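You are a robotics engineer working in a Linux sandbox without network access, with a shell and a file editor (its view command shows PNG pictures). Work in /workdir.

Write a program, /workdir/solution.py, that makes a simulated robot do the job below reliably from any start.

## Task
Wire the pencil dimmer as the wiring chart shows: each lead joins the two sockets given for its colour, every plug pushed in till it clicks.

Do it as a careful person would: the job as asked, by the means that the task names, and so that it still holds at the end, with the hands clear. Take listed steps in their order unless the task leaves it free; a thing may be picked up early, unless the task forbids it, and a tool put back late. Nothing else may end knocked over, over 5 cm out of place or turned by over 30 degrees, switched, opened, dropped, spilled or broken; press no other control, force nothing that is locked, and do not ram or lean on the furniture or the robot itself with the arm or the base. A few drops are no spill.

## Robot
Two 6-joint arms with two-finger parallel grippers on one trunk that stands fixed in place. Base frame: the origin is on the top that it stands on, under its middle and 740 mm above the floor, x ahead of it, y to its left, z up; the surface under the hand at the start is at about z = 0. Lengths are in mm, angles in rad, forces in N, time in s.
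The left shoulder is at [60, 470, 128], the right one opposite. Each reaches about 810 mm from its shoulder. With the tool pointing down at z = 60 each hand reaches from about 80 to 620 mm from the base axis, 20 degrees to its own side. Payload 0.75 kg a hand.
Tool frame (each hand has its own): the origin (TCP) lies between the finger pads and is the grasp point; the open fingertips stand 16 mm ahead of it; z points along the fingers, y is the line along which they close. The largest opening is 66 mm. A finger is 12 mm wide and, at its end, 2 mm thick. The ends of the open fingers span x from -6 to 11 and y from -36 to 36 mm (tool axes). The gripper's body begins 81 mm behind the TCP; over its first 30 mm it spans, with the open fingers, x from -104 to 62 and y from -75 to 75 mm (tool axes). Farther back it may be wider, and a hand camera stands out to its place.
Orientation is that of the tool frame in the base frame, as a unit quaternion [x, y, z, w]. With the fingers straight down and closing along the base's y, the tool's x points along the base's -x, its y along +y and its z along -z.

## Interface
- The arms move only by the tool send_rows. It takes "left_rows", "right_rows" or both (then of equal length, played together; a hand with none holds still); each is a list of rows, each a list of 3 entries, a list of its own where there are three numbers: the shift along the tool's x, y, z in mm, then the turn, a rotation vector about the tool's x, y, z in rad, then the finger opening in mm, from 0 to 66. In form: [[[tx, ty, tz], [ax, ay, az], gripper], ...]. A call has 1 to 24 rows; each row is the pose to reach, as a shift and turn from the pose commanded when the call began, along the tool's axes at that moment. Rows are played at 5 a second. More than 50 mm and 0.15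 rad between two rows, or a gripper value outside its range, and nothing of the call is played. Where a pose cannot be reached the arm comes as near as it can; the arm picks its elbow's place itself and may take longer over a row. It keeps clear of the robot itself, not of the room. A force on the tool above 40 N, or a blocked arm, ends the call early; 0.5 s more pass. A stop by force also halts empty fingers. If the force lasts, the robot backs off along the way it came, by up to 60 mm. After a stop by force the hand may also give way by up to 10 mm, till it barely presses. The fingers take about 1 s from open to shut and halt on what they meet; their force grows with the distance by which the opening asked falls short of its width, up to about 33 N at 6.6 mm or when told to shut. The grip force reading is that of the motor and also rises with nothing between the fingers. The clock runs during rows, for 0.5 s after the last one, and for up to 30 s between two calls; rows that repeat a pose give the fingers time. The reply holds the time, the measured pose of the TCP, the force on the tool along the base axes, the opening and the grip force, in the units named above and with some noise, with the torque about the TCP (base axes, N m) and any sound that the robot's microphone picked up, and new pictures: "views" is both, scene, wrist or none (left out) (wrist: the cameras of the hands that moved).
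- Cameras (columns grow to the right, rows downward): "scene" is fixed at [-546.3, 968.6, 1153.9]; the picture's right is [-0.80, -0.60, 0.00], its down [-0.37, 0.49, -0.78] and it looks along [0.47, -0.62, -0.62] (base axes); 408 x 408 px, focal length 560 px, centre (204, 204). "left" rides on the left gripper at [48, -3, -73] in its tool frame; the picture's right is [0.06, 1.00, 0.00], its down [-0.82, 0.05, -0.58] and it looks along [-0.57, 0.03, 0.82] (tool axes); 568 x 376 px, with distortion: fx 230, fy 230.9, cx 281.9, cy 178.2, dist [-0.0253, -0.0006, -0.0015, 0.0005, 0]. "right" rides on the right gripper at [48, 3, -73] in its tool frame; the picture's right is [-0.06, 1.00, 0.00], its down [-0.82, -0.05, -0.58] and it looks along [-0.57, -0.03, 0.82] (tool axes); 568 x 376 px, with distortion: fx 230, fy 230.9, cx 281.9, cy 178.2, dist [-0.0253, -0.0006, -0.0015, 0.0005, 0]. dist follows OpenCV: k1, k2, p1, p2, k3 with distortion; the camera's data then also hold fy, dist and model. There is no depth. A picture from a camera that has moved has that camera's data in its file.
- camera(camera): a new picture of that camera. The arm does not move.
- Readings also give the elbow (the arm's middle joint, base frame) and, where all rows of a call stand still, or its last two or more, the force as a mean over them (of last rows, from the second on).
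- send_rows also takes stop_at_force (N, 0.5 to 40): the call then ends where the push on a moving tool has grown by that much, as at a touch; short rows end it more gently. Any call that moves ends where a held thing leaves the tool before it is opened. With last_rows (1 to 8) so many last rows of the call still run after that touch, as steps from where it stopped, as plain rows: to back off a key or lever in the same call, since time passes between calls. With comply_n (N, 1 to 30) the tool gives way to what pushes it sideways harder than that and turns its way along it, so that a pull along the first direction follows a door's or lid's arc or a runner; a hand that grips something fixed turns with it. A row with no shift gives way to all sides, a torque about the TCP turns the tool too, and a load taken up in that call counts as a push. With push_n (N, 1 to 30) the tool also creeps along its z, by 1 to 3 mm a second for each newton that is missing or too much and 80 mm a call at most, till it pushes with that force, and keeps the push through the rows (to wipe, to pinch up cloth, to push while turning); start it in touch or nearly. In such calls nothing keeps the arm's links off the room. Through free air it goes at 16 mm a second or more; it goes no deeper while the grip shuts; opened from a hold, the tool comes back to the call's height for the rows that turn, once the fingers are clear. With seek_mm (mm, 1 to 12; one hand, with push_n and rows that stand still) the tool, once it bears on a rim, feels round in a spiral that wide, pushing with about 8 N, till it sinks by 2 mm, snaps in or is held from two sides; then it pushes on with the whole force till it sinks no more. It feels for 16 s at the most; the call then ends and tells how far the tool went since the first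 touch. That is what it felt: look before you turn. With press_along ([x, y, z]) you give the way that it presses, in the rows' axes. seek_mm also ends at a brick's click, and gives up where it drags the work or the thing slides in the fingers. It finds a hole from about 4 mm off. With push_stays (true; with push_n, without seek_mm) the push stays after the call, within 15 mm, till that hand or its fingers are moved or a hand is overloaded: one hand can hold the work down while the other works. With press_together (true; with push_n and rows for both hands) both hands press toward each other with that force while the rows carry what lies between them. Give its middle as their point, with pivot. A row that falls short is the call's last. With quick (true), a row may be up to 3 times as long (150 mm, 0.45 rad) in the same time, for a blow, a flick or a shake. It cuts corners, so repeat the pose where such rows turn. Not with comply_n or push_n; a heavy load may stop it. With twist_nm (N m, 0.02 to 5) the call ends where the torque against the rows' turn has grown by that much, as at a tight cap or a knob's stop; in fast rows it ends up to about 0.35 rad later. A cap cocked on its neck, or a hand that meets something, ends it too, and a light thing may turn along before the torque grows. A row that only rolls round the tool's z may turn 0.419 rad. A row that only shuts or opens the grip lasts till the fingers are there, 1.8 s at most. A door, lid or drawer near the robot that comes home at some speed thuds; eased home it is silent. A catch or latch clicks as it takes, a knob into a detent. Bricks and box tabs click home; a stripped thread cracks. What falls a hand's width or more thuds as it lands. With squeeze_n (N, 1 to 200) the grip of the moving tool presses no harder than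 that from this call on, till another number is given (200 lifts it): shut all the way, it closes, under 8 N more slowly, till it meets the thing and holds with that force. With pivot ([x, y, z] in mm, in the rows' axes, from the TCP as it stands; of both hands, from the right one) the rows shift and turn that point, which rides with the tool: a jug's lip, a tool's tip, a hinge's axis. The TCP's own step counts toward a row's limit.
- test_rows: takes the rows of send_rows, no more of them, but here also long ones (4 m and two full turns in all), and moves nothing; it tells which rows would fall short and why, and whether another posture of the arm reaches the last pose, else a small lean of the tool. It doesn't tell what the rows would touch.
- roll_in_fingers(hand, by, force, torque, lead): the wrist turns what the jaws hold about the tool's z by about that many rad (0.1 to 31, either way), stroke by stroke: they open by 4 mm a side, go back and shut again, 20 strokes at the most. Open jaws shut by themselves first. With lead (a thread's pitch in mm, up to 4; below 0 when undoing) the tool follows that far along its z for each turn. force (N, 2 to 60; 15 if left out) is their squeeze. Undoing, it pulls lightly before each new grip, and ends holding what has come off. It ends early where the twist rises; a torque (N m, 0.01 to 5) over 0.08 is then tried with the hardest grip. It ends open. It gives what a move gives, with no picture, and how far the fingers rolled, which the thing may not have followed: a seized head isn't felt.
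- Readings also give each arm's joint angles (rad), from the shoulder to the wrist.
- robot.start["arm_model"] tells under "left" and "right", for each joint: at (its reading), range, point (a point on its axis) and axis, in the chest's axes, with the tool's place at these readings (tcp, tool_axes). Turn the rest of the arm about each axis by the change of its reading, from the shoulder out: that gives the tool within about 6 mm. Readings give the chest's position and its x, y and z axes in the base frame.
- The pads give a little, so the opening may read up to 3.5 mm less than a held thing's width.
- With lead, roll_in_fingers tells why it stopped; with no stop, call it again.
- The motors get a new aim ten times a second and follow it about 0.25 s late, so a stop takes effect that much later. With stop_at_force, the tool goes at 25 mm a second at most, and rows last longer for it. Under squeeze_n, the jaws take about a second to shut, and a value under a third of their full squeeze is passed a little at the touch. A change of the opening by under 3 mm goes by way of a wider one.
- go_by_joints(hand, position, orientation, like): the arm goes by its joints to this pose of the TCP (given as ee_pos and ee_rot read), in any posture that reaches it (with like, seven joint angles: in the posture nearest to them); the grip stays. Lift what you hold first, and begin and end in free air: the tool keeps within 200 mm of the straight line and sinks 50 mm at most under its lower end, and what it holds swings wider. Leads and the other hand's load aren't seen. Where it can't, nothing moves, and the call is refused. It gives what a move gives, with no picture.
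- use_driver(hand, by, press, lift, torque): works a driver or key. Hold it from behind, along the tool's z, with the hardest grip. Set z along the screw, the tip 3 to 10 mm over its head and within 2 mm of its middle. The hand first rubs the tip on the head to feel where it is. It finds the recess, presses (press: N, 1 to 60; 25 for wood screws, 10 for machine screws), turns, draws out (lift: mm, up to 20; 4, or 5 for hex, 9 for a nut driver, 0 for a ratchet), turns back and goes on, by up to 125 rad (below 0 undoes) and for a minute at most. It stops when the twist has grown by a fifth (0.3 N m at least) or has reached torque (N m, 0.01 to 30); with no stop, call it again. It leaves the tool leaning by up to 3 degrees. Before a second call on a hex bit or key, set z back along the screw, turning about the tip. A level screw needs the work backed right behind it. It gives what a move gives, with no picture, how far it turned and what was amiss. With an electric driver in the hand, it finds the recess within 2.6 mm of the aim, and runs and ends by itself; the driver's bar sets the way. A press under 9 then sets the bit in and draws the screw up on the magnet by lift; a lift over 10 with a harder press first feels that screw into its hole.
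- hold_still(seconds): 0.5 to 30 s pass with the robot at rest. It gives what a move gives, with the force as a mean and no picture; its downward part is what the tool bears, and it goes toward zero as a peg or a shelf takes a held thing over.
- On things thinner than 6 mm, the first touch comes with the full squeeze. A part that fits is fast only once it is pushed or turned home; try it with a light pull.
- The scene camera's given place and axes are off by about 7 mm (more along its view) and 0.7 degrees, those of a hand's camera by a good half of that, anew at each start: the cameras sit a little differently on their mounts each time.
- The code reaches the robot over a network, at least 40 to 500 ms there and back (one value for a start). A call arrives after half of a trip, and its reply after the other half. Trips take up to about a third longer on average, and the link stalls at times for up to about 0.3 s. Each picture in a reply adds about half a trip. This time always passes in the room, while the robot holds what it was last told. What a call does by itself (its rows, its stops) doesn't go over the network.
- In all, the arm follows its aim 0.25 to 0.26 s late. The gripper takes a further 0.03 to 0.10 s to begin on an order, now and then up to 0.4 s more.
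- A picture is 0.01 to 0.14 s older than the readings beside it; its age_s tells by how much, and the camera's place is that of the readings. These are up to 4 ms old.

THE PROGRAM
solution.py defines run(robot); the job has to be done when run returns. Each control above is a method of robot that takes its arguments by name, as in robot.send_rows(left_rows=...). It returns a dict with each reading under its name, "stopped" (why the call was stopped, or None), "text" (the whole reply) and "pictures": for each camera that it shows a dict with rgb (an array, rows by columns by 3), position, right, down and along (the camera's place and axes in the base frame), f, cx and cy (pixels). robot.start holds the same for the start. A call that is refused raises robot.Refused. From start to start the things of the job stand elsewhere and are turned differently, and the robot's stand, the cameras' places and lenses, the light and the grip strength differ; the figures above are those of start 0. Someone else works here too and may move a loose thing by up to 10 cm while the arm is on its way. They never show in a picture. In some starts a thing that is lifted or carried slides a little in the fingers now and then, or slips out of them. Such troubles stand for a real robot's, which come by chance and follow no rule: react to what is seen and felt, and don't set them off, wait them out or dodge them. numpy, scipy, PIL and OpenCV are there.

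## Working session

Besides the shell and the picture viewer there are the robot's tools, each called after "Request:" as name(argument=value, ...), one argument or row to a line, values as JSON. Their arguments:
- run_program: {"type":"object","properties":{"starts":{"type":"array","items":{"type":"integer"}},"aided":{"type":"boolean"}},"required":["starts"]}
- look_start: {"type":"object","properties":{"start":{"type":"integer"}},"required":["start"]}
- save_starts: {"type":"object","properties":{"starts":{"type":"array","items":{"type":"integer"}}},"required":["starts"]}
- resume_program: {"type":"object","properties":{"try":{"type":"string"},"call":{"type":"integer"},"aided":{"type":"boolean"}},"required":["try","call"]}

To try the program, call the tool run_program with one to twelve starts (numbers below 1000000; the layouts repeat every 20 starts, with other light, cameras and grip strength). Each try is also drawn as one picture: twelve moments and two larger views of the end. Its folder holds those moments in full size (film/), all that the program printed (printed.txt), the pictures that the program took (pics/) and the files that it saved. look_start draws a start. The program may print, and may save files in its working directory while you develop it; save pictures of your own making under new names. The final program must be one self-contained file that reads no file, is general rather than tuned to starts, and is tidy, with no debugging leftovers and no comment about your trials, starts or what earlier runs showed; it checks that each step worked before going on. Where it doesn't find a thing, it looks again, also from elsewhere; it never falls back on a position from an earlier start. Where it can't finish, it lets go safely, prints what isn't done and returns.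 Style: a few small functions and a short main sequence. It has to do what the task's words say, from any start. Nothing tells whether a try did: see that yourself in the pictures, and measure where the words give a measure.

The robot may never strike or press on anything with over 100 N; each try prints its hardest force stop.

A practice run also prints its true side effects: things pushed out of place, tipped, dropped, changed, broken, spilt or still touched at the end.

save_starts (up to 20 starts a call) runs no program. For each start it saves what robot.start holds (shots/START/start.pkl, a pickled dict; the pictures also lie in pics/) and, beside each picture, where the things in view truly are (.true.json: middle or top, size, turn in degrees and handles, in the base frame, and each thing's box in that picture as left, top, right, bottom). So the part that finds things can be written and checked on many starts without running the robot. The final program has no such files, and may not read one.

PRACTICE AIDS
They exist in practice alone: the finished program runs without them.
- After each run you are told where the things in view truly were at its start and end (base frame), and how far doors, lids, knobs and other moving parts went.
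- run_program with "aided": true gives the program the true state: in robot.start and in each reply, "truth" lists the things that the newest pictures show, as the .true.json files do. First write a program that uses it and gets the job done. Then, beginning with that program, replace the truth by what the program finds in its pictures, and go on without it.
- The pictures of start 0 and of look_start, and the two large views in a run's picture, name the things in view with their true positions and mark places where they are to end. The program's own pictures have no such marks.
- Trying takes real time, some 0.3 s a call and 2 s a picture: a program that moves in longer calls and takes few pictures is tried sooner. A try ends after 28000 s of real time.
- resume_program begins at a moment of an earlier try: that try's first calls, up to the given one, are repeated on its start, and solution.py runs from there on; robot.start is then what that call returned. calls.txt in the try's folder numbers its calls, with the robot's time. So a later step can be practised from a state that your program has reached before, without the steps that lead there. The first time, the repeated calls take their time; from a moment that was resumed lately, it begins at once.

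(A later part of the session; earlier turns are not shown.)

View /workdir/tmp/v.png

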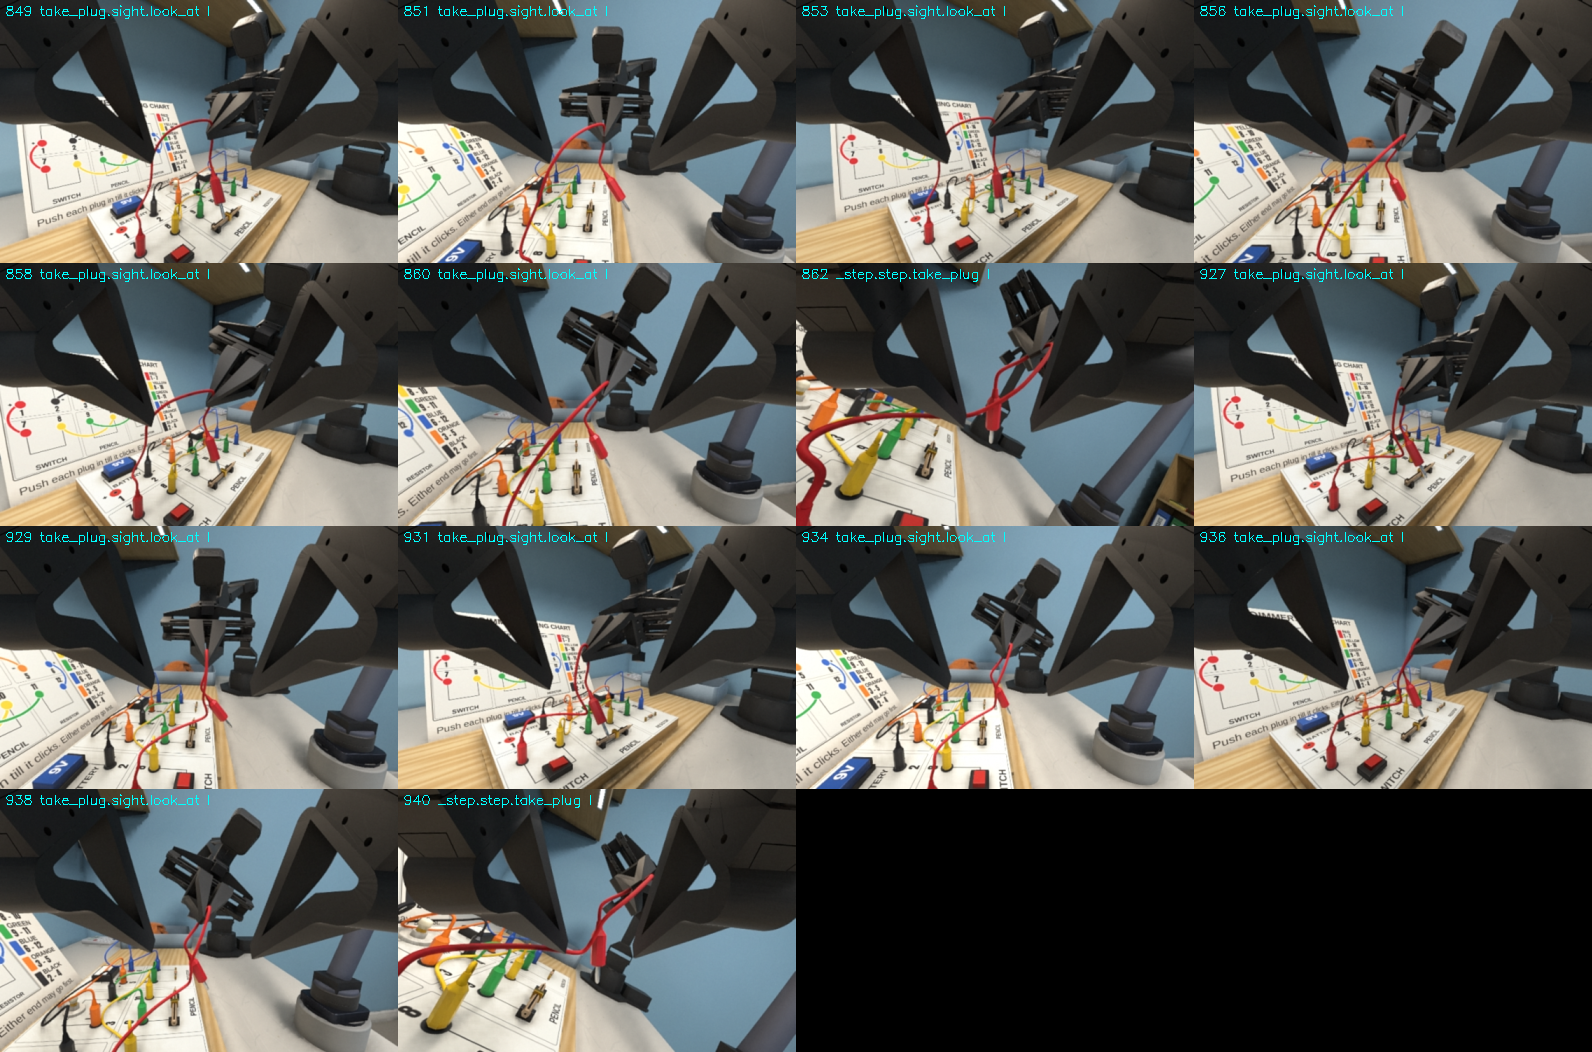

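```bash
cd /workdir && wc -l src/*.py && cat src/a_arm.py
```

```text
  428 src/a_arm.py
  149 src/b_see.py
  500 src/c_job.py
  108 src/debug.py
   43 src/faults.py
  106 src/x1.py
   21 src/x2.py
   11 src/x3.py
 1366 total
"""Wires the pencil dimmer with two arms.

Places are in mm in the panel's frame: its origin is the middle of the panel's top, its axes run like the base's.
"""
import contextlib
import itertools
import time

import cv2
import numpy as np
from scipy.spatial.transform import Rotation

UP = np.array([0., 0., 1.])

# The arms.
SHOULDER = {'left': np.array([60., 470., 128.]), 'right': np.array([60., -470., 128.])}
UPPER_ARM, FOREARM, WRIST_TO_TCP = np.array([59.55, 0., 300.]), 300., 199.8
LIMITS = np.array([[-3.054, 3.054], [-1.815, 1.221], [.4, 2.78], [-3.054, 3.054], [0., 2.199], [-3.054, 3.054]])
STICTION = np.array([.003, .012, .009, .004, .005, .004])
STIFFNESS = np.array([150., 220, 230, 150, 150, 150])
FINGER = np.array([[5, 0, 0], [-5, 0, 0], [-39, 2, -78], [-39, 80, -78], [15, 70, -45], [15, 16, -45], [6, 2, 0]])
HAND_WEIGHT, HAND_MIDDLE = 7., [-15, 0, 95]
NARROW, HALF_OPEN, WIDE = 28., 44., 66.

# What each arm learns from its pictures, and how far off each value may be beforehand.
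ZERO, SAG, PLAY, CAMERA_SHIFT, CAMERA_TURN, PANEL_PLACE, PANEL_TURN = map(slice, (0, 6, 12, 18, 21, 24, 27), (6, 12, 18, 21, 24, 27, 30))
SPREAD = np.r_[[.03] * 3, [.05] * 3, 1e-6, .004, .008, [.02] * 3, [.0015] * 3, [.005] * 3, [4] * 3, [.007] * 3, 100, 150, 2, .006, .006, .1]
PUSH_SPREAD = np.r_[np.zeros(24), 20, 20, 4, .015, .015, .05]

# Where an arm looks from to learn them: x, y toward its own side, z, heading and tilt.
CALIBRATION_POSES = (-20, 100, 150, 0, -5), (-20, 100, 110, 70, 0), (-90, 100, 90, 10, 30), (0, 150, 90, -20, -25), (0, 190, 90, -80, -40)

# The kit.
SOCKETS = np.array([[x, y, 0.] for x in (32, -32) for y in (150, 90, 30, -30, -90, -150)])
RED_SOCKETS = np.isin(np.arange(12), (0, 5))
PANEL_HEIGHT, PANEL_TINT = 36., np.array([1.03, 1.01, .96])
CLICK_IN, POP_OUT = 'snap', 'pop'


class Setback(Exception):
    """A step has not worked."""


# ---------------------------------------------------------------- geometry

def unit(v):
    return v / np.linalg.norm(v, axis=-1, keepdims=True)


def rotation(vector):
    return cv2.Rodrigues(np.asarray(vector, float))[0]


def rotation_vector(matrix):
    return Rotation.from_matrix(matrix).as_rotvec()


def links(side, q):
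    """Elbow, wrist, hand axes and joint axes in the base frame."""
    waist = rotation([0, 0, q[0]])
    elbow = SHOULDER[side] + waist @ rotation([0, q[1], 0]) @ UPPER_ARM
    forearm = waist @ rotation([0, q[1] + q[2], 0]) @ rotation([0, 0, q[3]])
    hand = forearm @ rotation([0, q[4], 0]) @ rotation([0, 0, q[5]])
    axes = np.array([UP, waist[:, 1], waist[:, 1], forearm[:, 2], forearm[:, 1], hand[:, 2]])
    return elbow, elbow + FOREARM * forearm[:, 2], hand, axes


def forward(side, q):
    _, wrist, hand, _ = links(side, q)
    return wrist + WRIST_TO_TCP * hand[:, 2], hand


def inverse(side, place, axes):
    wrist = place - WRIST_TO_TCP * axes[:, 2] - SHOULDER[side]
    upper, crank = np.linalg.norm(UPPER_ARM), np.arctan2(UPPER_ARM[0], UPPER_ARM[2])
    bend = np.arccos(np.clip((wrist @ wrist - upper ** 2 - FOREARM ** 2) / (2 * upper * FOREARM), -1, 1))
    waist = np.arctan2(wrist[1], wrist[0])
    lean = np.arctan2(np.hypot(*wrist[:2]), wrist[2]) - np.arctan2(FOREARM * np.sin(bend), upper + FOREARM * np.cos(bend))
    m = (rotation([0, 0, waist]) @ rotation([0, lean + bend, 0])).T @ axes
    return np.array([waist, lean - crank, bend + crank,
                     np.arctan2(m[1, 2], m[0, 2]), np.arccos(np.clip(m[2, 2], -1, 1)), np.arctan2(m[2, 1], -m[2, 0])])


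def sweeps(side, q, point):
    """How a point of the hand, given from the wrist, moves for a rad of each joint."""
    elbow, wrist, hand, axes = links(side, q)
    return np.cross(axes, wrist + hand @ point - [SHOULDER[side], SHOULDER[side], elbow, wrist, wrist, wrist])


def levers(side, q, point):
    """Each joint's lever (m) for a downward force on a point of the hand."""
    return -sweeps(side, q, point)[:, 2] / 1000


def straight(side, start, goal, count):
    """Postures from start to goal in which the wrist turns evenly while the fingers follow a straight line."""
    path = np.linspace(start, goal, count + 1)
    for q, place in zip(path, np.linspace(forward(side, start)[0], forward(side, goal)[0], count + 1)):
        for _ in range(4):
            q[:3] += np.linalg.solve(sweeps(side, q, [0, 0, WRIST_TO_TCP])[:3].T, place - forward(side, q)[0]).clip(-.3, .3)
            q.clip(*LIMITS.T, out=q)
    return path


def slack(q):
    """How far a posture is from the nearest joint limit; the elbow needs only half as much room as the others."""
    return min(np.minimum(q - LIMITS[:, 0], LIMITS[:, 1] - q) * [1, 1, 2, 1, 1, 1])


# ---------------------------------------------------------------- pictures

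class View:
    """A picture with its camera's place and axes."""

    def __init__(self, picture, place, axes):
        self.rgb, self.place, self.axes = picture['rgb'], place, axes
        self.lens = np.array([[picture['f'], 0, picture['cx']], [0, picture.get('fy', picture['f']), picture['cy']], [0, 0, 1.]])
        self.dist = np.array(picture.get('dist', np.zeros(5)), float)

    def pixels(self, points):
        seen = (np.asarray(points, float) - self.place) @ self.axes
        x, y = (np.clip(seen[..., i] / np.maximum(seen[..., 2], 1e-3), -2, 2) for i in (0, 1))
        k1, k2, p1, p2, k3 = self.dist
        r = x * x + y * y
        gain = 1 + r * (k1 + r * (k2 + r * k3)) + 2 * p1 * y + 2 * p2 * x
        return np.stack([x * gain + p2 * r, y * gain + p1 * r], -1) * self.lens.diagonal()[:2] + self.lens[:2, 2]

    def rays(self, pixels):
        flat = cv2.undistortPoints(np.array(pixels, float).reshape(-1, 1, 2), self.lens, self.dist)[:, 0]
        return unit(np.c_[flat, np.ones(len(flat))]) @ self.axes.T

    def on_level(self, pixels, z):
        rays = self.rays(pixels)
        return self.place + rays * (z - self.place[2]) / np.minimum(rays[:, 2:], -1e-3)

    def sample(self, points, image=None):
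        return cv2.remap(self.rgb if image is None else image, self.pixels(points).astype(np.float32), None, cv2.INTER_LINEAR)


def outlines(mask):
    return cv2.findContours(mask.astype(np.uint8), cv2.RETR_LIST, cv2.CHAIN_APPROX_NONE)[0]


def find_discs(view):
    """Column, row and redness of whatever looks like an empty socket."""
    green = view.rgb[..., 1].astype(np.float32)
    paper = cv2.morphologyEx(cv2.GaussianBlur(green, (0, 0), 1), cv2.MORPH_CLOSE, np.ones((55, 55)))
    dark = (cv2.resize(green / (paper + 1), None, fx=2, fy=2) < .66).astype(np.uint8)
    for outline in outlines(dark):
        if cv2.contourArea(outline) < 700:
            cv2.drawContours(dark, [outline], -1, 1, -1)
    discs = []
    for outline in outlines(cv2.morphologyEx(dark, cv2.MORPH_OPEN, cv2.getStructuringElement(cv2.MORPH_ELLIPSE, (9, 9)))):
        if 100 < cv2.contourArea(outline) < 12000:
            rim = view.on_level((outline[:, 0] + .5) / 2 - .5, 0)[:, :2].astype(np.float32)
            (x, y), (short, long), _ = cv2.fitEllipse(rim)
            if max(12, .7 * long) < short and long < 23 and abs(cv2.contourArea(rim) / (np.pi * short * long / 4) - 1) < .025:
                r, g, _ = view.sample([[[x + dx, y + dy, 0] for dx in (-4, 4) for dy in (-4, 4)]])[0].mean(0)
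                discs.append([*view.pixels([x, y, 0]), r > 1.5 * g])
    return np.array(discs).reshape(-1, 3)


def find_sockets(view, seated, trust):
    """Places and pixels of the empty sockets. That the panel lies where it is expected counts as much as `trust` sockets."""
    discs = find_discs(view)
    if not len(discs):
        return [], []
    seen, grid = view.on_level(discs[:, :2], 0) @ [1, 1j, 0], SOCKETS @ [1, 1j, 0]
    trials = [seen] + [seen - a + i for a in seen for i in grid]
    for (a, b), (i, j) in itertools.product(itertools.combinations(seen, 2), itertools.permutations(grid, 2)):
        turn = (i - j) / (a - b + 1e-9)
        if abs(i - a) < 300 and abs(abs(turn) - 1) < .15 and abs(np.angle(turn)) < .3:
            trials.append((seen - a) * turn + i)
    gaps = abs(grid[:, None] - np.array(trials)[:, None]) + 99 * (RED_SOCKETS[:, None] != discs[:, 2])
    gaps[:, list(seated)] = 99
    scores = np.exp(-(gaps.min(2) / 8) ** 2).sum(1) - abs(trials - seen).mean(1) / 200
    scores[0] += trust
    gaps = gaps[scores.argmax()]
    found = gaps.min(1) < 10
    return SOCKETS[found], discs[gaps.argmin(1)[found], :2]


def white_balance(views):
    """Gains for red, green and blue that give the panel its ivory tint."""
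    points = np.mgrid[-110:111:8, -170:171:8, :1][..., 0].T
    rgb = np.concatenate([view.sample(points)[view.sample(points, view.free) > 0] for view in views]).astype(float)
    rgb = np.r_[rgb[(rgb.min(1) > 90) & (rgb.max(1) < 250)], [PANEL_TINT]]
    return PANEL_TINT / np.median(rgb / rgb.mean(1, keepdims=True), 0)


def fingertip_corners(views):
    """Pixels of the four corners of the open fingertips, which alone are dark in every view."""
    origin = np.array([130, 70])
    grey = np.max([cv2.GaussianBlur(v.rgb.mean(2, dtype=np.float32), (0, 0), .6) for v in views], 0)
    grey = cv2.resize(grey[origin[1]:230, origin[0]:440], None, fx=4, fy=4)
    fingers = sorted(outlines(grey < np.percentile(grey, [8, 70]).mean()), key=cv2.contourArea)[-2:]
    fingers = sorted(((f[:, 0] + .5) / 4 - .5 + origin for f in fingers), key=lambda f: f[:, 0].mean())
    corners = []
    for rim, inward in zip(fingers, (1, -1)):
        rim = np.roll(rim, 250 - np.argmax(rim @ [inward, -1]), 0)[:500]
        along = np.linalg.norm(rim - rim[250], axis=1) * np.sign((rim - rim[250]) @ [inward, 1])
        edges = []
        for low, high in ((26, 48), (3, 15), (-30, -6)):
            dx, dy, x, y = cv2.fitLine(rim[(low < along) & (along < high)].astype(np.float32), cv2.DIST_HUBER, 0, .01, .01).ravel()
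            edges.append(np.cross([x, y, 1], [dx, dy, 0]))
        corners += [c[:2] / c[2] for c in np.cross(edges[:2], edges[1:])]
    return np.array(corners)


# ---------------------------------------------------------------- arms

class Arm:
    """An arm that calibrates itself against the sockets. Its hand's place is the middle of the fingertips."""

    def __init__(self, robot, side, seated):
        self.robot, self.side, self.sign, self.seated = robot, side, 1 if side == 'left' else -1, seated
        self.held, self.heard = None, set()
        self.read(robot.start)
        self.aim, self.opening, self.droop = self.q, WIDE, np.zeros(6)
        picture = robot.start['pictures'][side]
        place, axes = forward(side, self.q)
        self.mount = axes.T @ (picture['position'] - place)
        self.mount_axes = axes.T @ np.transpose([picture['right'], picture['down'], picture['along']])
        self.tips, self.balance = np.array([2.75, 0, 16]) - self.mount, np.ones(3)
        self.forget()
        self.learn(picture)

    def forget(self):
        """Starts from a faultless arm, with the panel somewhere in front of the robot."""
        self.model, self.doubt, self.wary = np.zeros(len(SPREAD)), np.diag(SPREAD ** 2), False
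        self.model[PANEL_PLACE] = self.robot.start[self.side + '_ee_pos'][0], 0, PANEL_HEIGHT

    def read(self, reply):
        axes = Rotation.from_quat(reply[self.side + '_ee_rot']).as_matrix()
        self.q = inverse(self.side, np.array(reply[self.side + '_ee_pos']), axes)
        self.width = reply[self.side + '_grip_width']
        self.listen(reply)

    def listen(self, reply):
        self.heard |= {sound for sound in (CLICK_IN, POP_OUT) if sound in reply.get('text', '')}

    def joint_errors(self, q, model):
        return model[ZERO] + model[SAG] * HAND_WEIGHT * levers(self.side, q, HAND_MIDDLE) + model[PLAY]

    def eye(self, model):
        """The camera's true place and the hand's true axes."""
        place, axes = forward(self.side, self.q + self.joint_errors(self.q, model))
        to_panel = rotation(model[PANEL_TURN]).T
        return to_panel @ (place + axes @ (self.mount + model[CAMERA_SHIFT]) - model[PANEL_PLACE]), to_panel @ axes

    def hand(self):
        place, axes = self.eye(self.model)
        return place + axes @ self.tips, axes

    def joints(self, place, axes):
        """The joint readings at which the hand truly has this pose."""
        to_base = rotation(self.model[PANEL_TURN])
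        tcp = place - axes @ (self.tips + self.mount + self.model[CAMERA_SHIFT])
        q = inverse(self.side, to_base @ tcp + self.model[PANEL_PLACE], to_base @ axes)
        return q - self.joint_errors(q - self.model[ZERO], self.model)

    def view(self, picture, model):
        place, axes = self.eye(model)
        return View(picture, place, axes @ rotation(model[CAMERA_TURN]) @ self.mount_axes)

    def learn(self, picture):
        """Updates the model from the sockets in a picture (iterated Kalman filter) and returns their number."""
        def misfit(model):
            trials = [model, *(model + np.diag(SPREAD / 1000))]
            miss, *others = [(self.view(picture, m).pixels(sockets) - pixels).ravel() for m in trials]
            return miss, (others - miss).T * 1000 / SPREAD

        sockets, pixels = find_sockets(self.view(picture, self.model), self.seated, .45 if self.wary else 1.5)
        if not len(sockets):
            return 0
        self.model[PLAY] *= .7
        self.doubt[PLAY] *= .7
        self.doubt[:, PLAY] *= .7
        self.doubt[PLAY, PLAY] += np.diag(.5 * SPREAD[PLAY] ** 2)
        model = self.model
        miss, slope = misfit(model)
        panel_pushed = miss @ np.linalg.solve(slope @ self.doubt @ slope.T + np.eye(len(miss)), miss) > 25 + len(miss)
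        self.doubt += max(panel_pushed, .15 * self.wary) * np.diag(PUSH_SPREAD ** 2)
        for step in range(5):
            miss, slope = misfit(model)
            noise = .06 + np.repeat((miss.reshape(-1, 2) ** 2).sum(1), 2) if step > 1 else np.ones(len(miss))
            gain = self.doubt @ slope.T @ np.linalg.inv(slope @ self.doubt @ slope.T + np.diag(noise))
            model = self.model + gain @ (slope @ (model - self.model) - miss)
        self.model, self.doubt, self.wary = model, self.doubt - gain @ slope @ self.doubt, False
        self.doubt = (self.doubt + self.doubt.T) / 2
        return len(sockets)

    def look(self):
        """A view from the hand's camera, taken once the arm has come to rest."""
        time.sleep(.4)
        reply = self.robot.camera(camera=self.side)
        self.listen(reply)
        picture = reply['pictures'][self.side]
        axes = np.transpose([picture['right'], picture['down'], picture['along']]) @ self.mount_axes.T
        self.q = inverse(self.side, picture['position'] - axes @ self.mount, axes)
        sockets = self.learn(picture)
        view = self.view(picture, self.model)
        view.free, view.sockets, view.balance = self.past_fingers(view), sockets, self.balance
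        return view

    def past_fingers(self, view):
        """1 for each pixel that the fingers leave free."""
        place, axes = self.hand()
        free = np.ones(view.rgb.shape[:2], np.uint8)
        for side in (1, -1):
            corners = (FINGER + [0, max(self.width / 2, 7), 0]) * [1, side, 1]
            cv2.fillPoly(free, [view.pixels(place + corners @ axes.T).astype(np.int32)], 0)
        return free

    def calibrate(self):
        """Looks at the sockets from several sides, then measures where the fingertips are."""
        for lift in (0, 20, 40, 60):
            views = []
            for x, y, z, heading, tilt in CALIBRATION_POSES:
                self.go_near(np.array([x, self.sign * y, z + lift]), self.leaning(heading, tilt))
                views.append(self.look())
            if sum(view.sockets for view in views) < 20:
                self.forget()
                continue
            rays = views[-1].rays(fingertip_corners(views)) @ self.hand()[1]
            rays /= rays[:, 2:]
            corners = rays * self.width / (rays[2:, 1] - rays[:2, 1]).mean()
            if np.allclose(abs(corners - corners.mean(0)), [5, WIDE / 2, 0], atol=1.5 + lift / 40):
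                self.tips, self.balance = corners.mean(0), white_balance(views)
                return
        raise Setback(f'the {self.side} arm cannot be calibrated')

    def leaning(self, heading, tilt):
        """Hand axes with the fingers tilted from straight down toward a heading: 0 degrees is ahead, 90 the other arm's side."""
        return rotation([0, 0, -self.sign * np.radians(heading)]) @ rotation([0, np.pi - np.radians(tilt), 0])

    def park(self):
        self.opening = WIDE
        swing({self: inverse(self.side, np.array([260., self.sign * 300, 220]), self.leaning(20, 10))})

    def go(self, place, axes):
        return swing({self: self.joints(place, axes)})

    def go_near(self, place, axes):
        """Goes to a pose, or as near to it as the arm reaches with ease."""
        homeward = unit((SHOULDER[self.side] - self.model[PANEL_PLACE] - place) * [1, 1, 0])
        places = (place + way * homeward for way in sorted(range(-200, 200, 10), key=abs))
        self.go(next((p for p in places if slack(self.joints(p, axes)) > .15), place), axes)

    def nudge(self, place, axes, touching=False):
        """A fine move: each joint is aimed past its goal by what friction and weight take."""
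        goal = self.joints(place, axes)
        way = np.clip((goal - self.q) / .002, -1, 1)
        reply = swing({self: goal + self.droop + STICTION * way})
        if not touching:
            self.droop = np.clip(self.droop + .4 * (abs(way) == 1) * np.clip(goal - self.q, -.008, .008), -.025, .025)
        return reply

    def press(self, place, axes, force):
        """Aims at a pose and loads each joint so that the fingertips push straight down."""
        goal = self.joints(place, axes)
        way = np.clip((goal - self.joints(place + UP, axes)) / .0005, -1, 1)
        load = force * levers(self.side, goal, [0, 0, WRIST_TO_TCP + 14]) / STIFFNESS
        return swing({self: goal + self.droop + STICTION * way + load})

    def grip(self, opening):
        self.opening = opening
        play({self: [self.aim]})

    def release(self):
        """Opens the fingers and draws them back, or up where there is no room behind."""
        self.held = None
        self.grip(max(self.opening, NARROW))
        place, axes = self.hand()
        roomy = all(clearance(self, place - way * axes[:, 2], axes, ()) > 15 for way in (35, 60))
        self.go_near(place + 60 * (-axes[:, 2] if roomy else UP), axes)

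    def rise(self, height=140):
        place, axes = self.hand()
        if place[2] < height - 20:
            self.go_near(np.r_[place[:2], height], axes)

    def settle(self):
        """Ends a small move by the faintest force: after a stop the commanded pose is known again, as the measured one."""
        self.aim = self.q
        play({self: [self.q - [0, way, 0, 0, 0, 0] for way in (.05, .01)]}, stop_at_force=.5)


def rows_for(arm, start, path):
    place, axes = forward(arm.side, start)
    poses = (forward(arm.side, q) for q in path)
    return [[(axes.T @ (p - place)).tolist(), rotation_vector(axes.T @ a).tolist(), float(arm.opening)] for p, a in poses]


def play(paths, **options):
    """Sends one or both arms through lists of postures."""
    rows = {arm.side + '_rows': rows_for(arm, arm.aim, path) for arm, path in paths.items()}
    robot = next(iter(paths)).robot
    try:
        reply = robot.send_rows(**rows, **options)
    except robot.Refused as refusal:
        raise Setback(refusal)
    for arm, path in paths.items():
        arm.read(reply)
        arm.aim = arm.q if reply['stopped'] else path[-1]
    return reply


def swing(goals):
    """Moves one or both hands straight to postures."""
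    if min(map(slack, goals.values())) < .01:
        raise Setback('a pose is out of reach')
    count = 1
    for arm, goal in goals.items():
        fine = straight(arm.side, arm.aim, goal, 6)
        for a, b in zip(fine, fine[1:]):
            shift, turn, _ = rows_for(arm, a, [b])[0]
            count = max(count, int(6 * max(np.linalg.norm(shift) / 40, np.linalg.norm(turn) / .125, abs(b - a).max() / .25)) + 1)
    paths = {arm: straight(arm.side, arm.aim, goal, count)[1:] for arm, goal in goals.items()}
    for part in np.array_split(np.arange(count), (count + 19) // 20):
        reply = play({arm: path[part] for arm, path in paths.items()})
        if reply['stopped']:
            raise Setback(reply['stopped'])
        if 'out of reach' in reply['text']:
            for arm in goals:
                arm.settle()
            raise Setback('a move has fallen short')
    return reply
```

```bash
cd /workdir && cat src/b_see.py
```

```text
# ---------------------------------------------------------------- free room

# Blocks: middle x and y, half sizes, top. Table, board and panel; the panel's parts and the bins beside the board.
FLOORS = [(0, 0, 900, 900, -PANEL_HEIGHT), (0, 0, 150, 410, -24), (0, 0, 120, 180, 0)]
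PARTS = [(-78, 120, 12, 18, 16), (-78, 0, 8, 50, 15), (-78, -120, 4, 26, 12), (78, 0, 18, 150, 30),
         (0, 600, 200, 187, 45), (0, -600, 200, 187, 45)]
CHART_FOOT, CHART_LEAN = 172., np.radians(28)
HAND = np.array([[x, side * y, z] for side in (1, -1) for x, y, z in (
    (0, 15, -6), (11, 0, -25), (11, 23, -25), (-16, 23, -25), (16, 0, -50), (16, 17, -50), (16, 33, -50), (-27, 33, -50),
    (22, 0, -78), (22, 20, -78), (22, 36, -78), (-39, 36, -78), (15, 25, -97), (15, 50, -97), (15, 75, -97), (15, 75, -135),
    (-42, 0, -97), (-42, 40, -97), (-42, 75, -97), (-42, 75, -135), (40, 12, -86), (56, 12, -86), (59, 12, -108),
    (35, 25, -140), (35, 25, -180), (35, 25, -230), (-35, 25, -230), (-75, 21, -100), (-107, 0, -112), (-107, 21, -112))], float)


def floor_under(place):
    return max(top for x, y, dx, dy, top in FLOORS if abs(place[0] - x) < dx and abs(place[1] - y) < dy)


def room(points, more_blocks=()):
    """Each point's distance from the kit and the chart."""
    blocks = np.array([*FLOORS, *PARTS, *more_blocks])[:, None]
    from_blocks = np.maximum((abs(points[:, :2] - blocks[..., :2]) - blocks[..., 2:4]).max(2), points[:, 2] - blocks[..., 4])
    from_chart = (CHART_FOOT - points[:, 0]) * np.cos(CHART_LEAN) + points[:, 2] * np.sin(CHART_LEAN)
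    return np.minimum(from_blocks.min(0), from_chart - 5)


def clearance(arm, place, axes, seated):
    """The least distance of a hand in this pose from the kit, the chart, the seated plugs and the robot's mast."""
    mast = (*-arm.model[PANEL_PLACE][:2], 30, 30, 900)
    return room(place + HAND @ axes.T, [mast, *((*SOCKETS[s, :2], 6, 6, 56) for s in seated)]).min()


def hand_gap(place, axes, other):
    """The least distance of a hand in this pose from the other hand."""
    other_place, other_axes = other.hand()
    return np.linalg.norm((place + HAND @ axes.T)[:, None] - other_place - HAND @ other_axes.T, axis=2).min()


# ---------------------------------------------------------------- plugs

# Hue, its tolerance and the least saturation of each colour.
PAINTS = {'red': (0, 9, .42), 'orange': (22, 7, .55), 'yellow': (45, 7, .58), 'green': (128, 30, .33), 'blue': (226, 11, .3), 'black': None}

# Edges on one half of a plug: way from its middle toward the tip, to the side and toward the camera; their outward
# normal (first two parts); how much the plug's colour counts just inside and just outside of them.
EDGES = np.array([
    [25.5, .6, 0, 1, 0, -.3, -.3], [20, 1.9, 0, 0, 1, -1, -.7], [14, 1.9, 0, 0, 1, -1, -.7],
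    [8.65, 1, 5, 1, 0, 1, -.7], [8.65, 3.3, 4, 1, 0, 1, -.7], [6, 6.13, 0, 0, 1, 1, -.7], [1, 6.13, 0, 0, 1, 1, -.7],
    [-6, 6.13, 0, 0, 1, .5, -.7], [-14, 6.13, 0, 0, 1, .5, -.7], [-17.3, 1, 6, -1, 0, 1, 0], [-17.3, 3.5, 5, -1, 0, 1, 0],
    [-19, 4.7, 0, -.57, .82, 1, -.7], [-21, 1.2, 3, -1, 0, .5, .5], [-24, 2.8, 0, 0, 1, .5, -.7], [-28, 2.3, 0, 0, 1, .5, -.7]])
EDGES = np.r_[EDGES, EDGES * [1, -1, 1, 1, -1, 1, 1]]
TO_TIP, PIN_LENGTH = 25., 16.


def likeness(rgb, colour):
    """How much each pixel has this colour, from 0 to 1."""
    hue, saturation, value = cv2.split(cv2.cvtColor(rgb.astype(np.float32) / 255, cv2.COLOR_RGB2HSV))
    if colour == 'black':
        return np.clip((.62 - value / float(np.percentile(value, 90) + .001)) / .2, 0, 1) * np.clip((.12 - saturation * value) / .05, 0, 1)
    middle, tolerance, least = PAINTS[colour]
    return np.clip(2 - abs((hue - middle + 180) % 360 - 180) / tolerance, 0, 1) * np.clip((saturation - least) / .2 + .5, 0, 1) * (value > .07)


def features(view, colour):
    """The smoothed picture, and where it has the colour."""
    rgb = cv2.GaussianBlur((view.rgb * view.balance).astype(np.float32), (0, 0), .7)
    return rgb, likeness(rgb, colour) * view.free


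def agreement(scores, count):
    return np.sqrt(np.sort(np.maximum(scores, 0), 0)[-count:]).mean(0) ** 2


def plug_match(view, rgb, paint, middles, axes, blur):
    """How well plugs at these poses fit a view, going by colour and contrast at their edges, which may be `blur` mm off."""
    side = unit(np.cross(axes, middles - view.place))
    frames = np.stack([axes, side, np.cross(axes, side)], 1)
    edges, normals = middles[:, None] + EDGES[:, :3] @ frames, EDGES[:, 3:5] @ frames[:, :2]
    near = normals * (blur + np.linalg.norm(middles - view.place, axis=1) / 260)[:, None, None]
    contrast = np.linalg.norm(view.sample(edges - near, rgb) - view.sample(edges + near, rgb), axis=2)
    inside, outside = (view.sample(edges + way * (blur + 1.1) * normals, paint) for way in (-1, 1))
    return (inside @ EDGES[:, 5] / 20 + outside @ EDGES[:, 6] / 25) * (.5 + 1.5 * np.mean(contrast / (contrast + 40), 1))


def find_plug(views, colour, middle, reach, axis, sway, shun=(), witnesses=3):
    """Middle, axis and score of the best plug within `reach` of a place and about `sway` of an axis."""
    def possible(places):
        apart = np.linalg.norm(places[:, None] - np.reshape(shun, (-1, 3)), axis=2) > 25
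        return apart.all(1) & (room(places + 5 * UP) > 6) & (abs(places - middle) - reach < 4).all(1)

    dice = np.random.default_rng(0)
    images = [features(view, colour) for view in views]
    middles = middle + dice.uniform(-1, 1, (int(np.prod(np.ones(3) * reach) / 6000) + 2, 1000, 3)) * reach
    middles = middles[agreement([v.sample(middles, paint) for v, (_, paint) in zip(views, images)], witnesses) > .4]
    middles = middles[possible(middles)]
    if not len(middles):
        return middle, axis, 0
    middles = dice.choice(middles, 20000 if np.max(sway) > .2 else 2000)
    axes = unit(axis + dice.normal(size=middles.shape) * sway)
    for step in np.geomspace(3, .05, 14):
        scores = agreement([plug_match(v, *i, middles, axes, .5 * step) for v, i in zip(views, images)], witnesses) * possible(middles)
        best = np.argsort(.015 * np.log1p((((axes - axis) / sway) ** 2).sum(1)) - scores)[:25]
        found = middles[best[0]], axes[best[0]], scores[best[0]]
        poses = np.c_[middles, 17 * axes][best]
        trials = dice.choice(poses, (3, 600))
        poses = np.r_[poses, trials[0] + (trials[1] - trials[2]) * dice.random((600, 1)) + step * dice.normal(size=(600, 6))]
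        middles, axes = poses[:, :3], unit(poses[:, 3:])
    return found


def find_wire(views, colour, near):
    """Where a hanging wire crosses the level of a place."""
    places = near + np.mgrid[-45:45:.5, -45:45:.5, :1][..., 0].T
    paint = agreement([view.sample(places, features(view, colour)[1]) for view in views], 3)
    paint = cv2.blur(paint, (7, 7)) * (1 - np.linalg.norm(places - near, axis=2) / 150)
    if paint.max() < .2:
        raise Setback('no wire hangs there')
    return places.reshape(-1, 3)[paint.argmax()]


# ---------------------------------------------------------------- the chart

def chart_dots(view):
    """The colours of the twelve dots in the chart's diagram, and how plain the faintest of them is."""
    up, left = np.mgrid[20:230:1.5, 330:-150:-1.5]
    points = np.dstack([CHART_FOOT + up * np.sin(CHART_LEAN), left, up * np.cos(CHART_LEAN)])
    flat = view.sample(points).astype(np.float32)
    ink = (1 - flat.min(2) / np.percentile(flat.min(2), 85).clip(1)) * view.sample(points, view.free)
    dots, trials = cv2.blur(ink, (7, 7)) - cv2.blur(ink, (19, 19)), []
    for scale, turn in itertools.product(np.arange(.85, 1.16, .015), np.arange(-.09, .1, .015)):
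        grid = np.array([35 * column + 37j * row for row in (.5, -.5) for column in np.arange(-2.5, 3)]) * scale * np.exp(1j * turn)
        rows, columns = np.round([grid.imag, grid.real]).astype(int)
        total = sum(np.roll(dots, (-r, -c), (0, 1)) for r, c in zip(rows, columns))
        r, c = np.unravel_index(total.argmax(), total.shape)
        trials.append((total.max(), ((rows + r) % total.shape[0], (columns + c) % total.shape[1])))
    pixels = max(trials, key=lambda trial: trial[0])[1]
    return cv2.blur(flat, (5, 5))[pixels], dots[pixels].min()


def read_chart(view):
    """The two sockets of each colour, or None. The greyest dots are the black ones, the others pair up in the order of their hues."""
    rgb, plainness = chart_dots(view)
    hue, saturation, _ = cv2.cvtColor(rgb[None] / 255, cv2.COLOR_RGB2HSV)[0].T
    pairs = np.argsort((hue + 60) % 360 + 360 * (saturation < np.sort(saturation)[2])).reshape(6, 2)
    most_alike = np.linalg.norm(rgb[:, None] - rgb, axis=2).argsort(1)[:, :2]
    if plainness > .15 and all(set(most_alike[dot]) == set(pair) for pair in pairs for dot in pair):
        return dict(zip(PAINTS, np.sort(pairs).tolist()))
```

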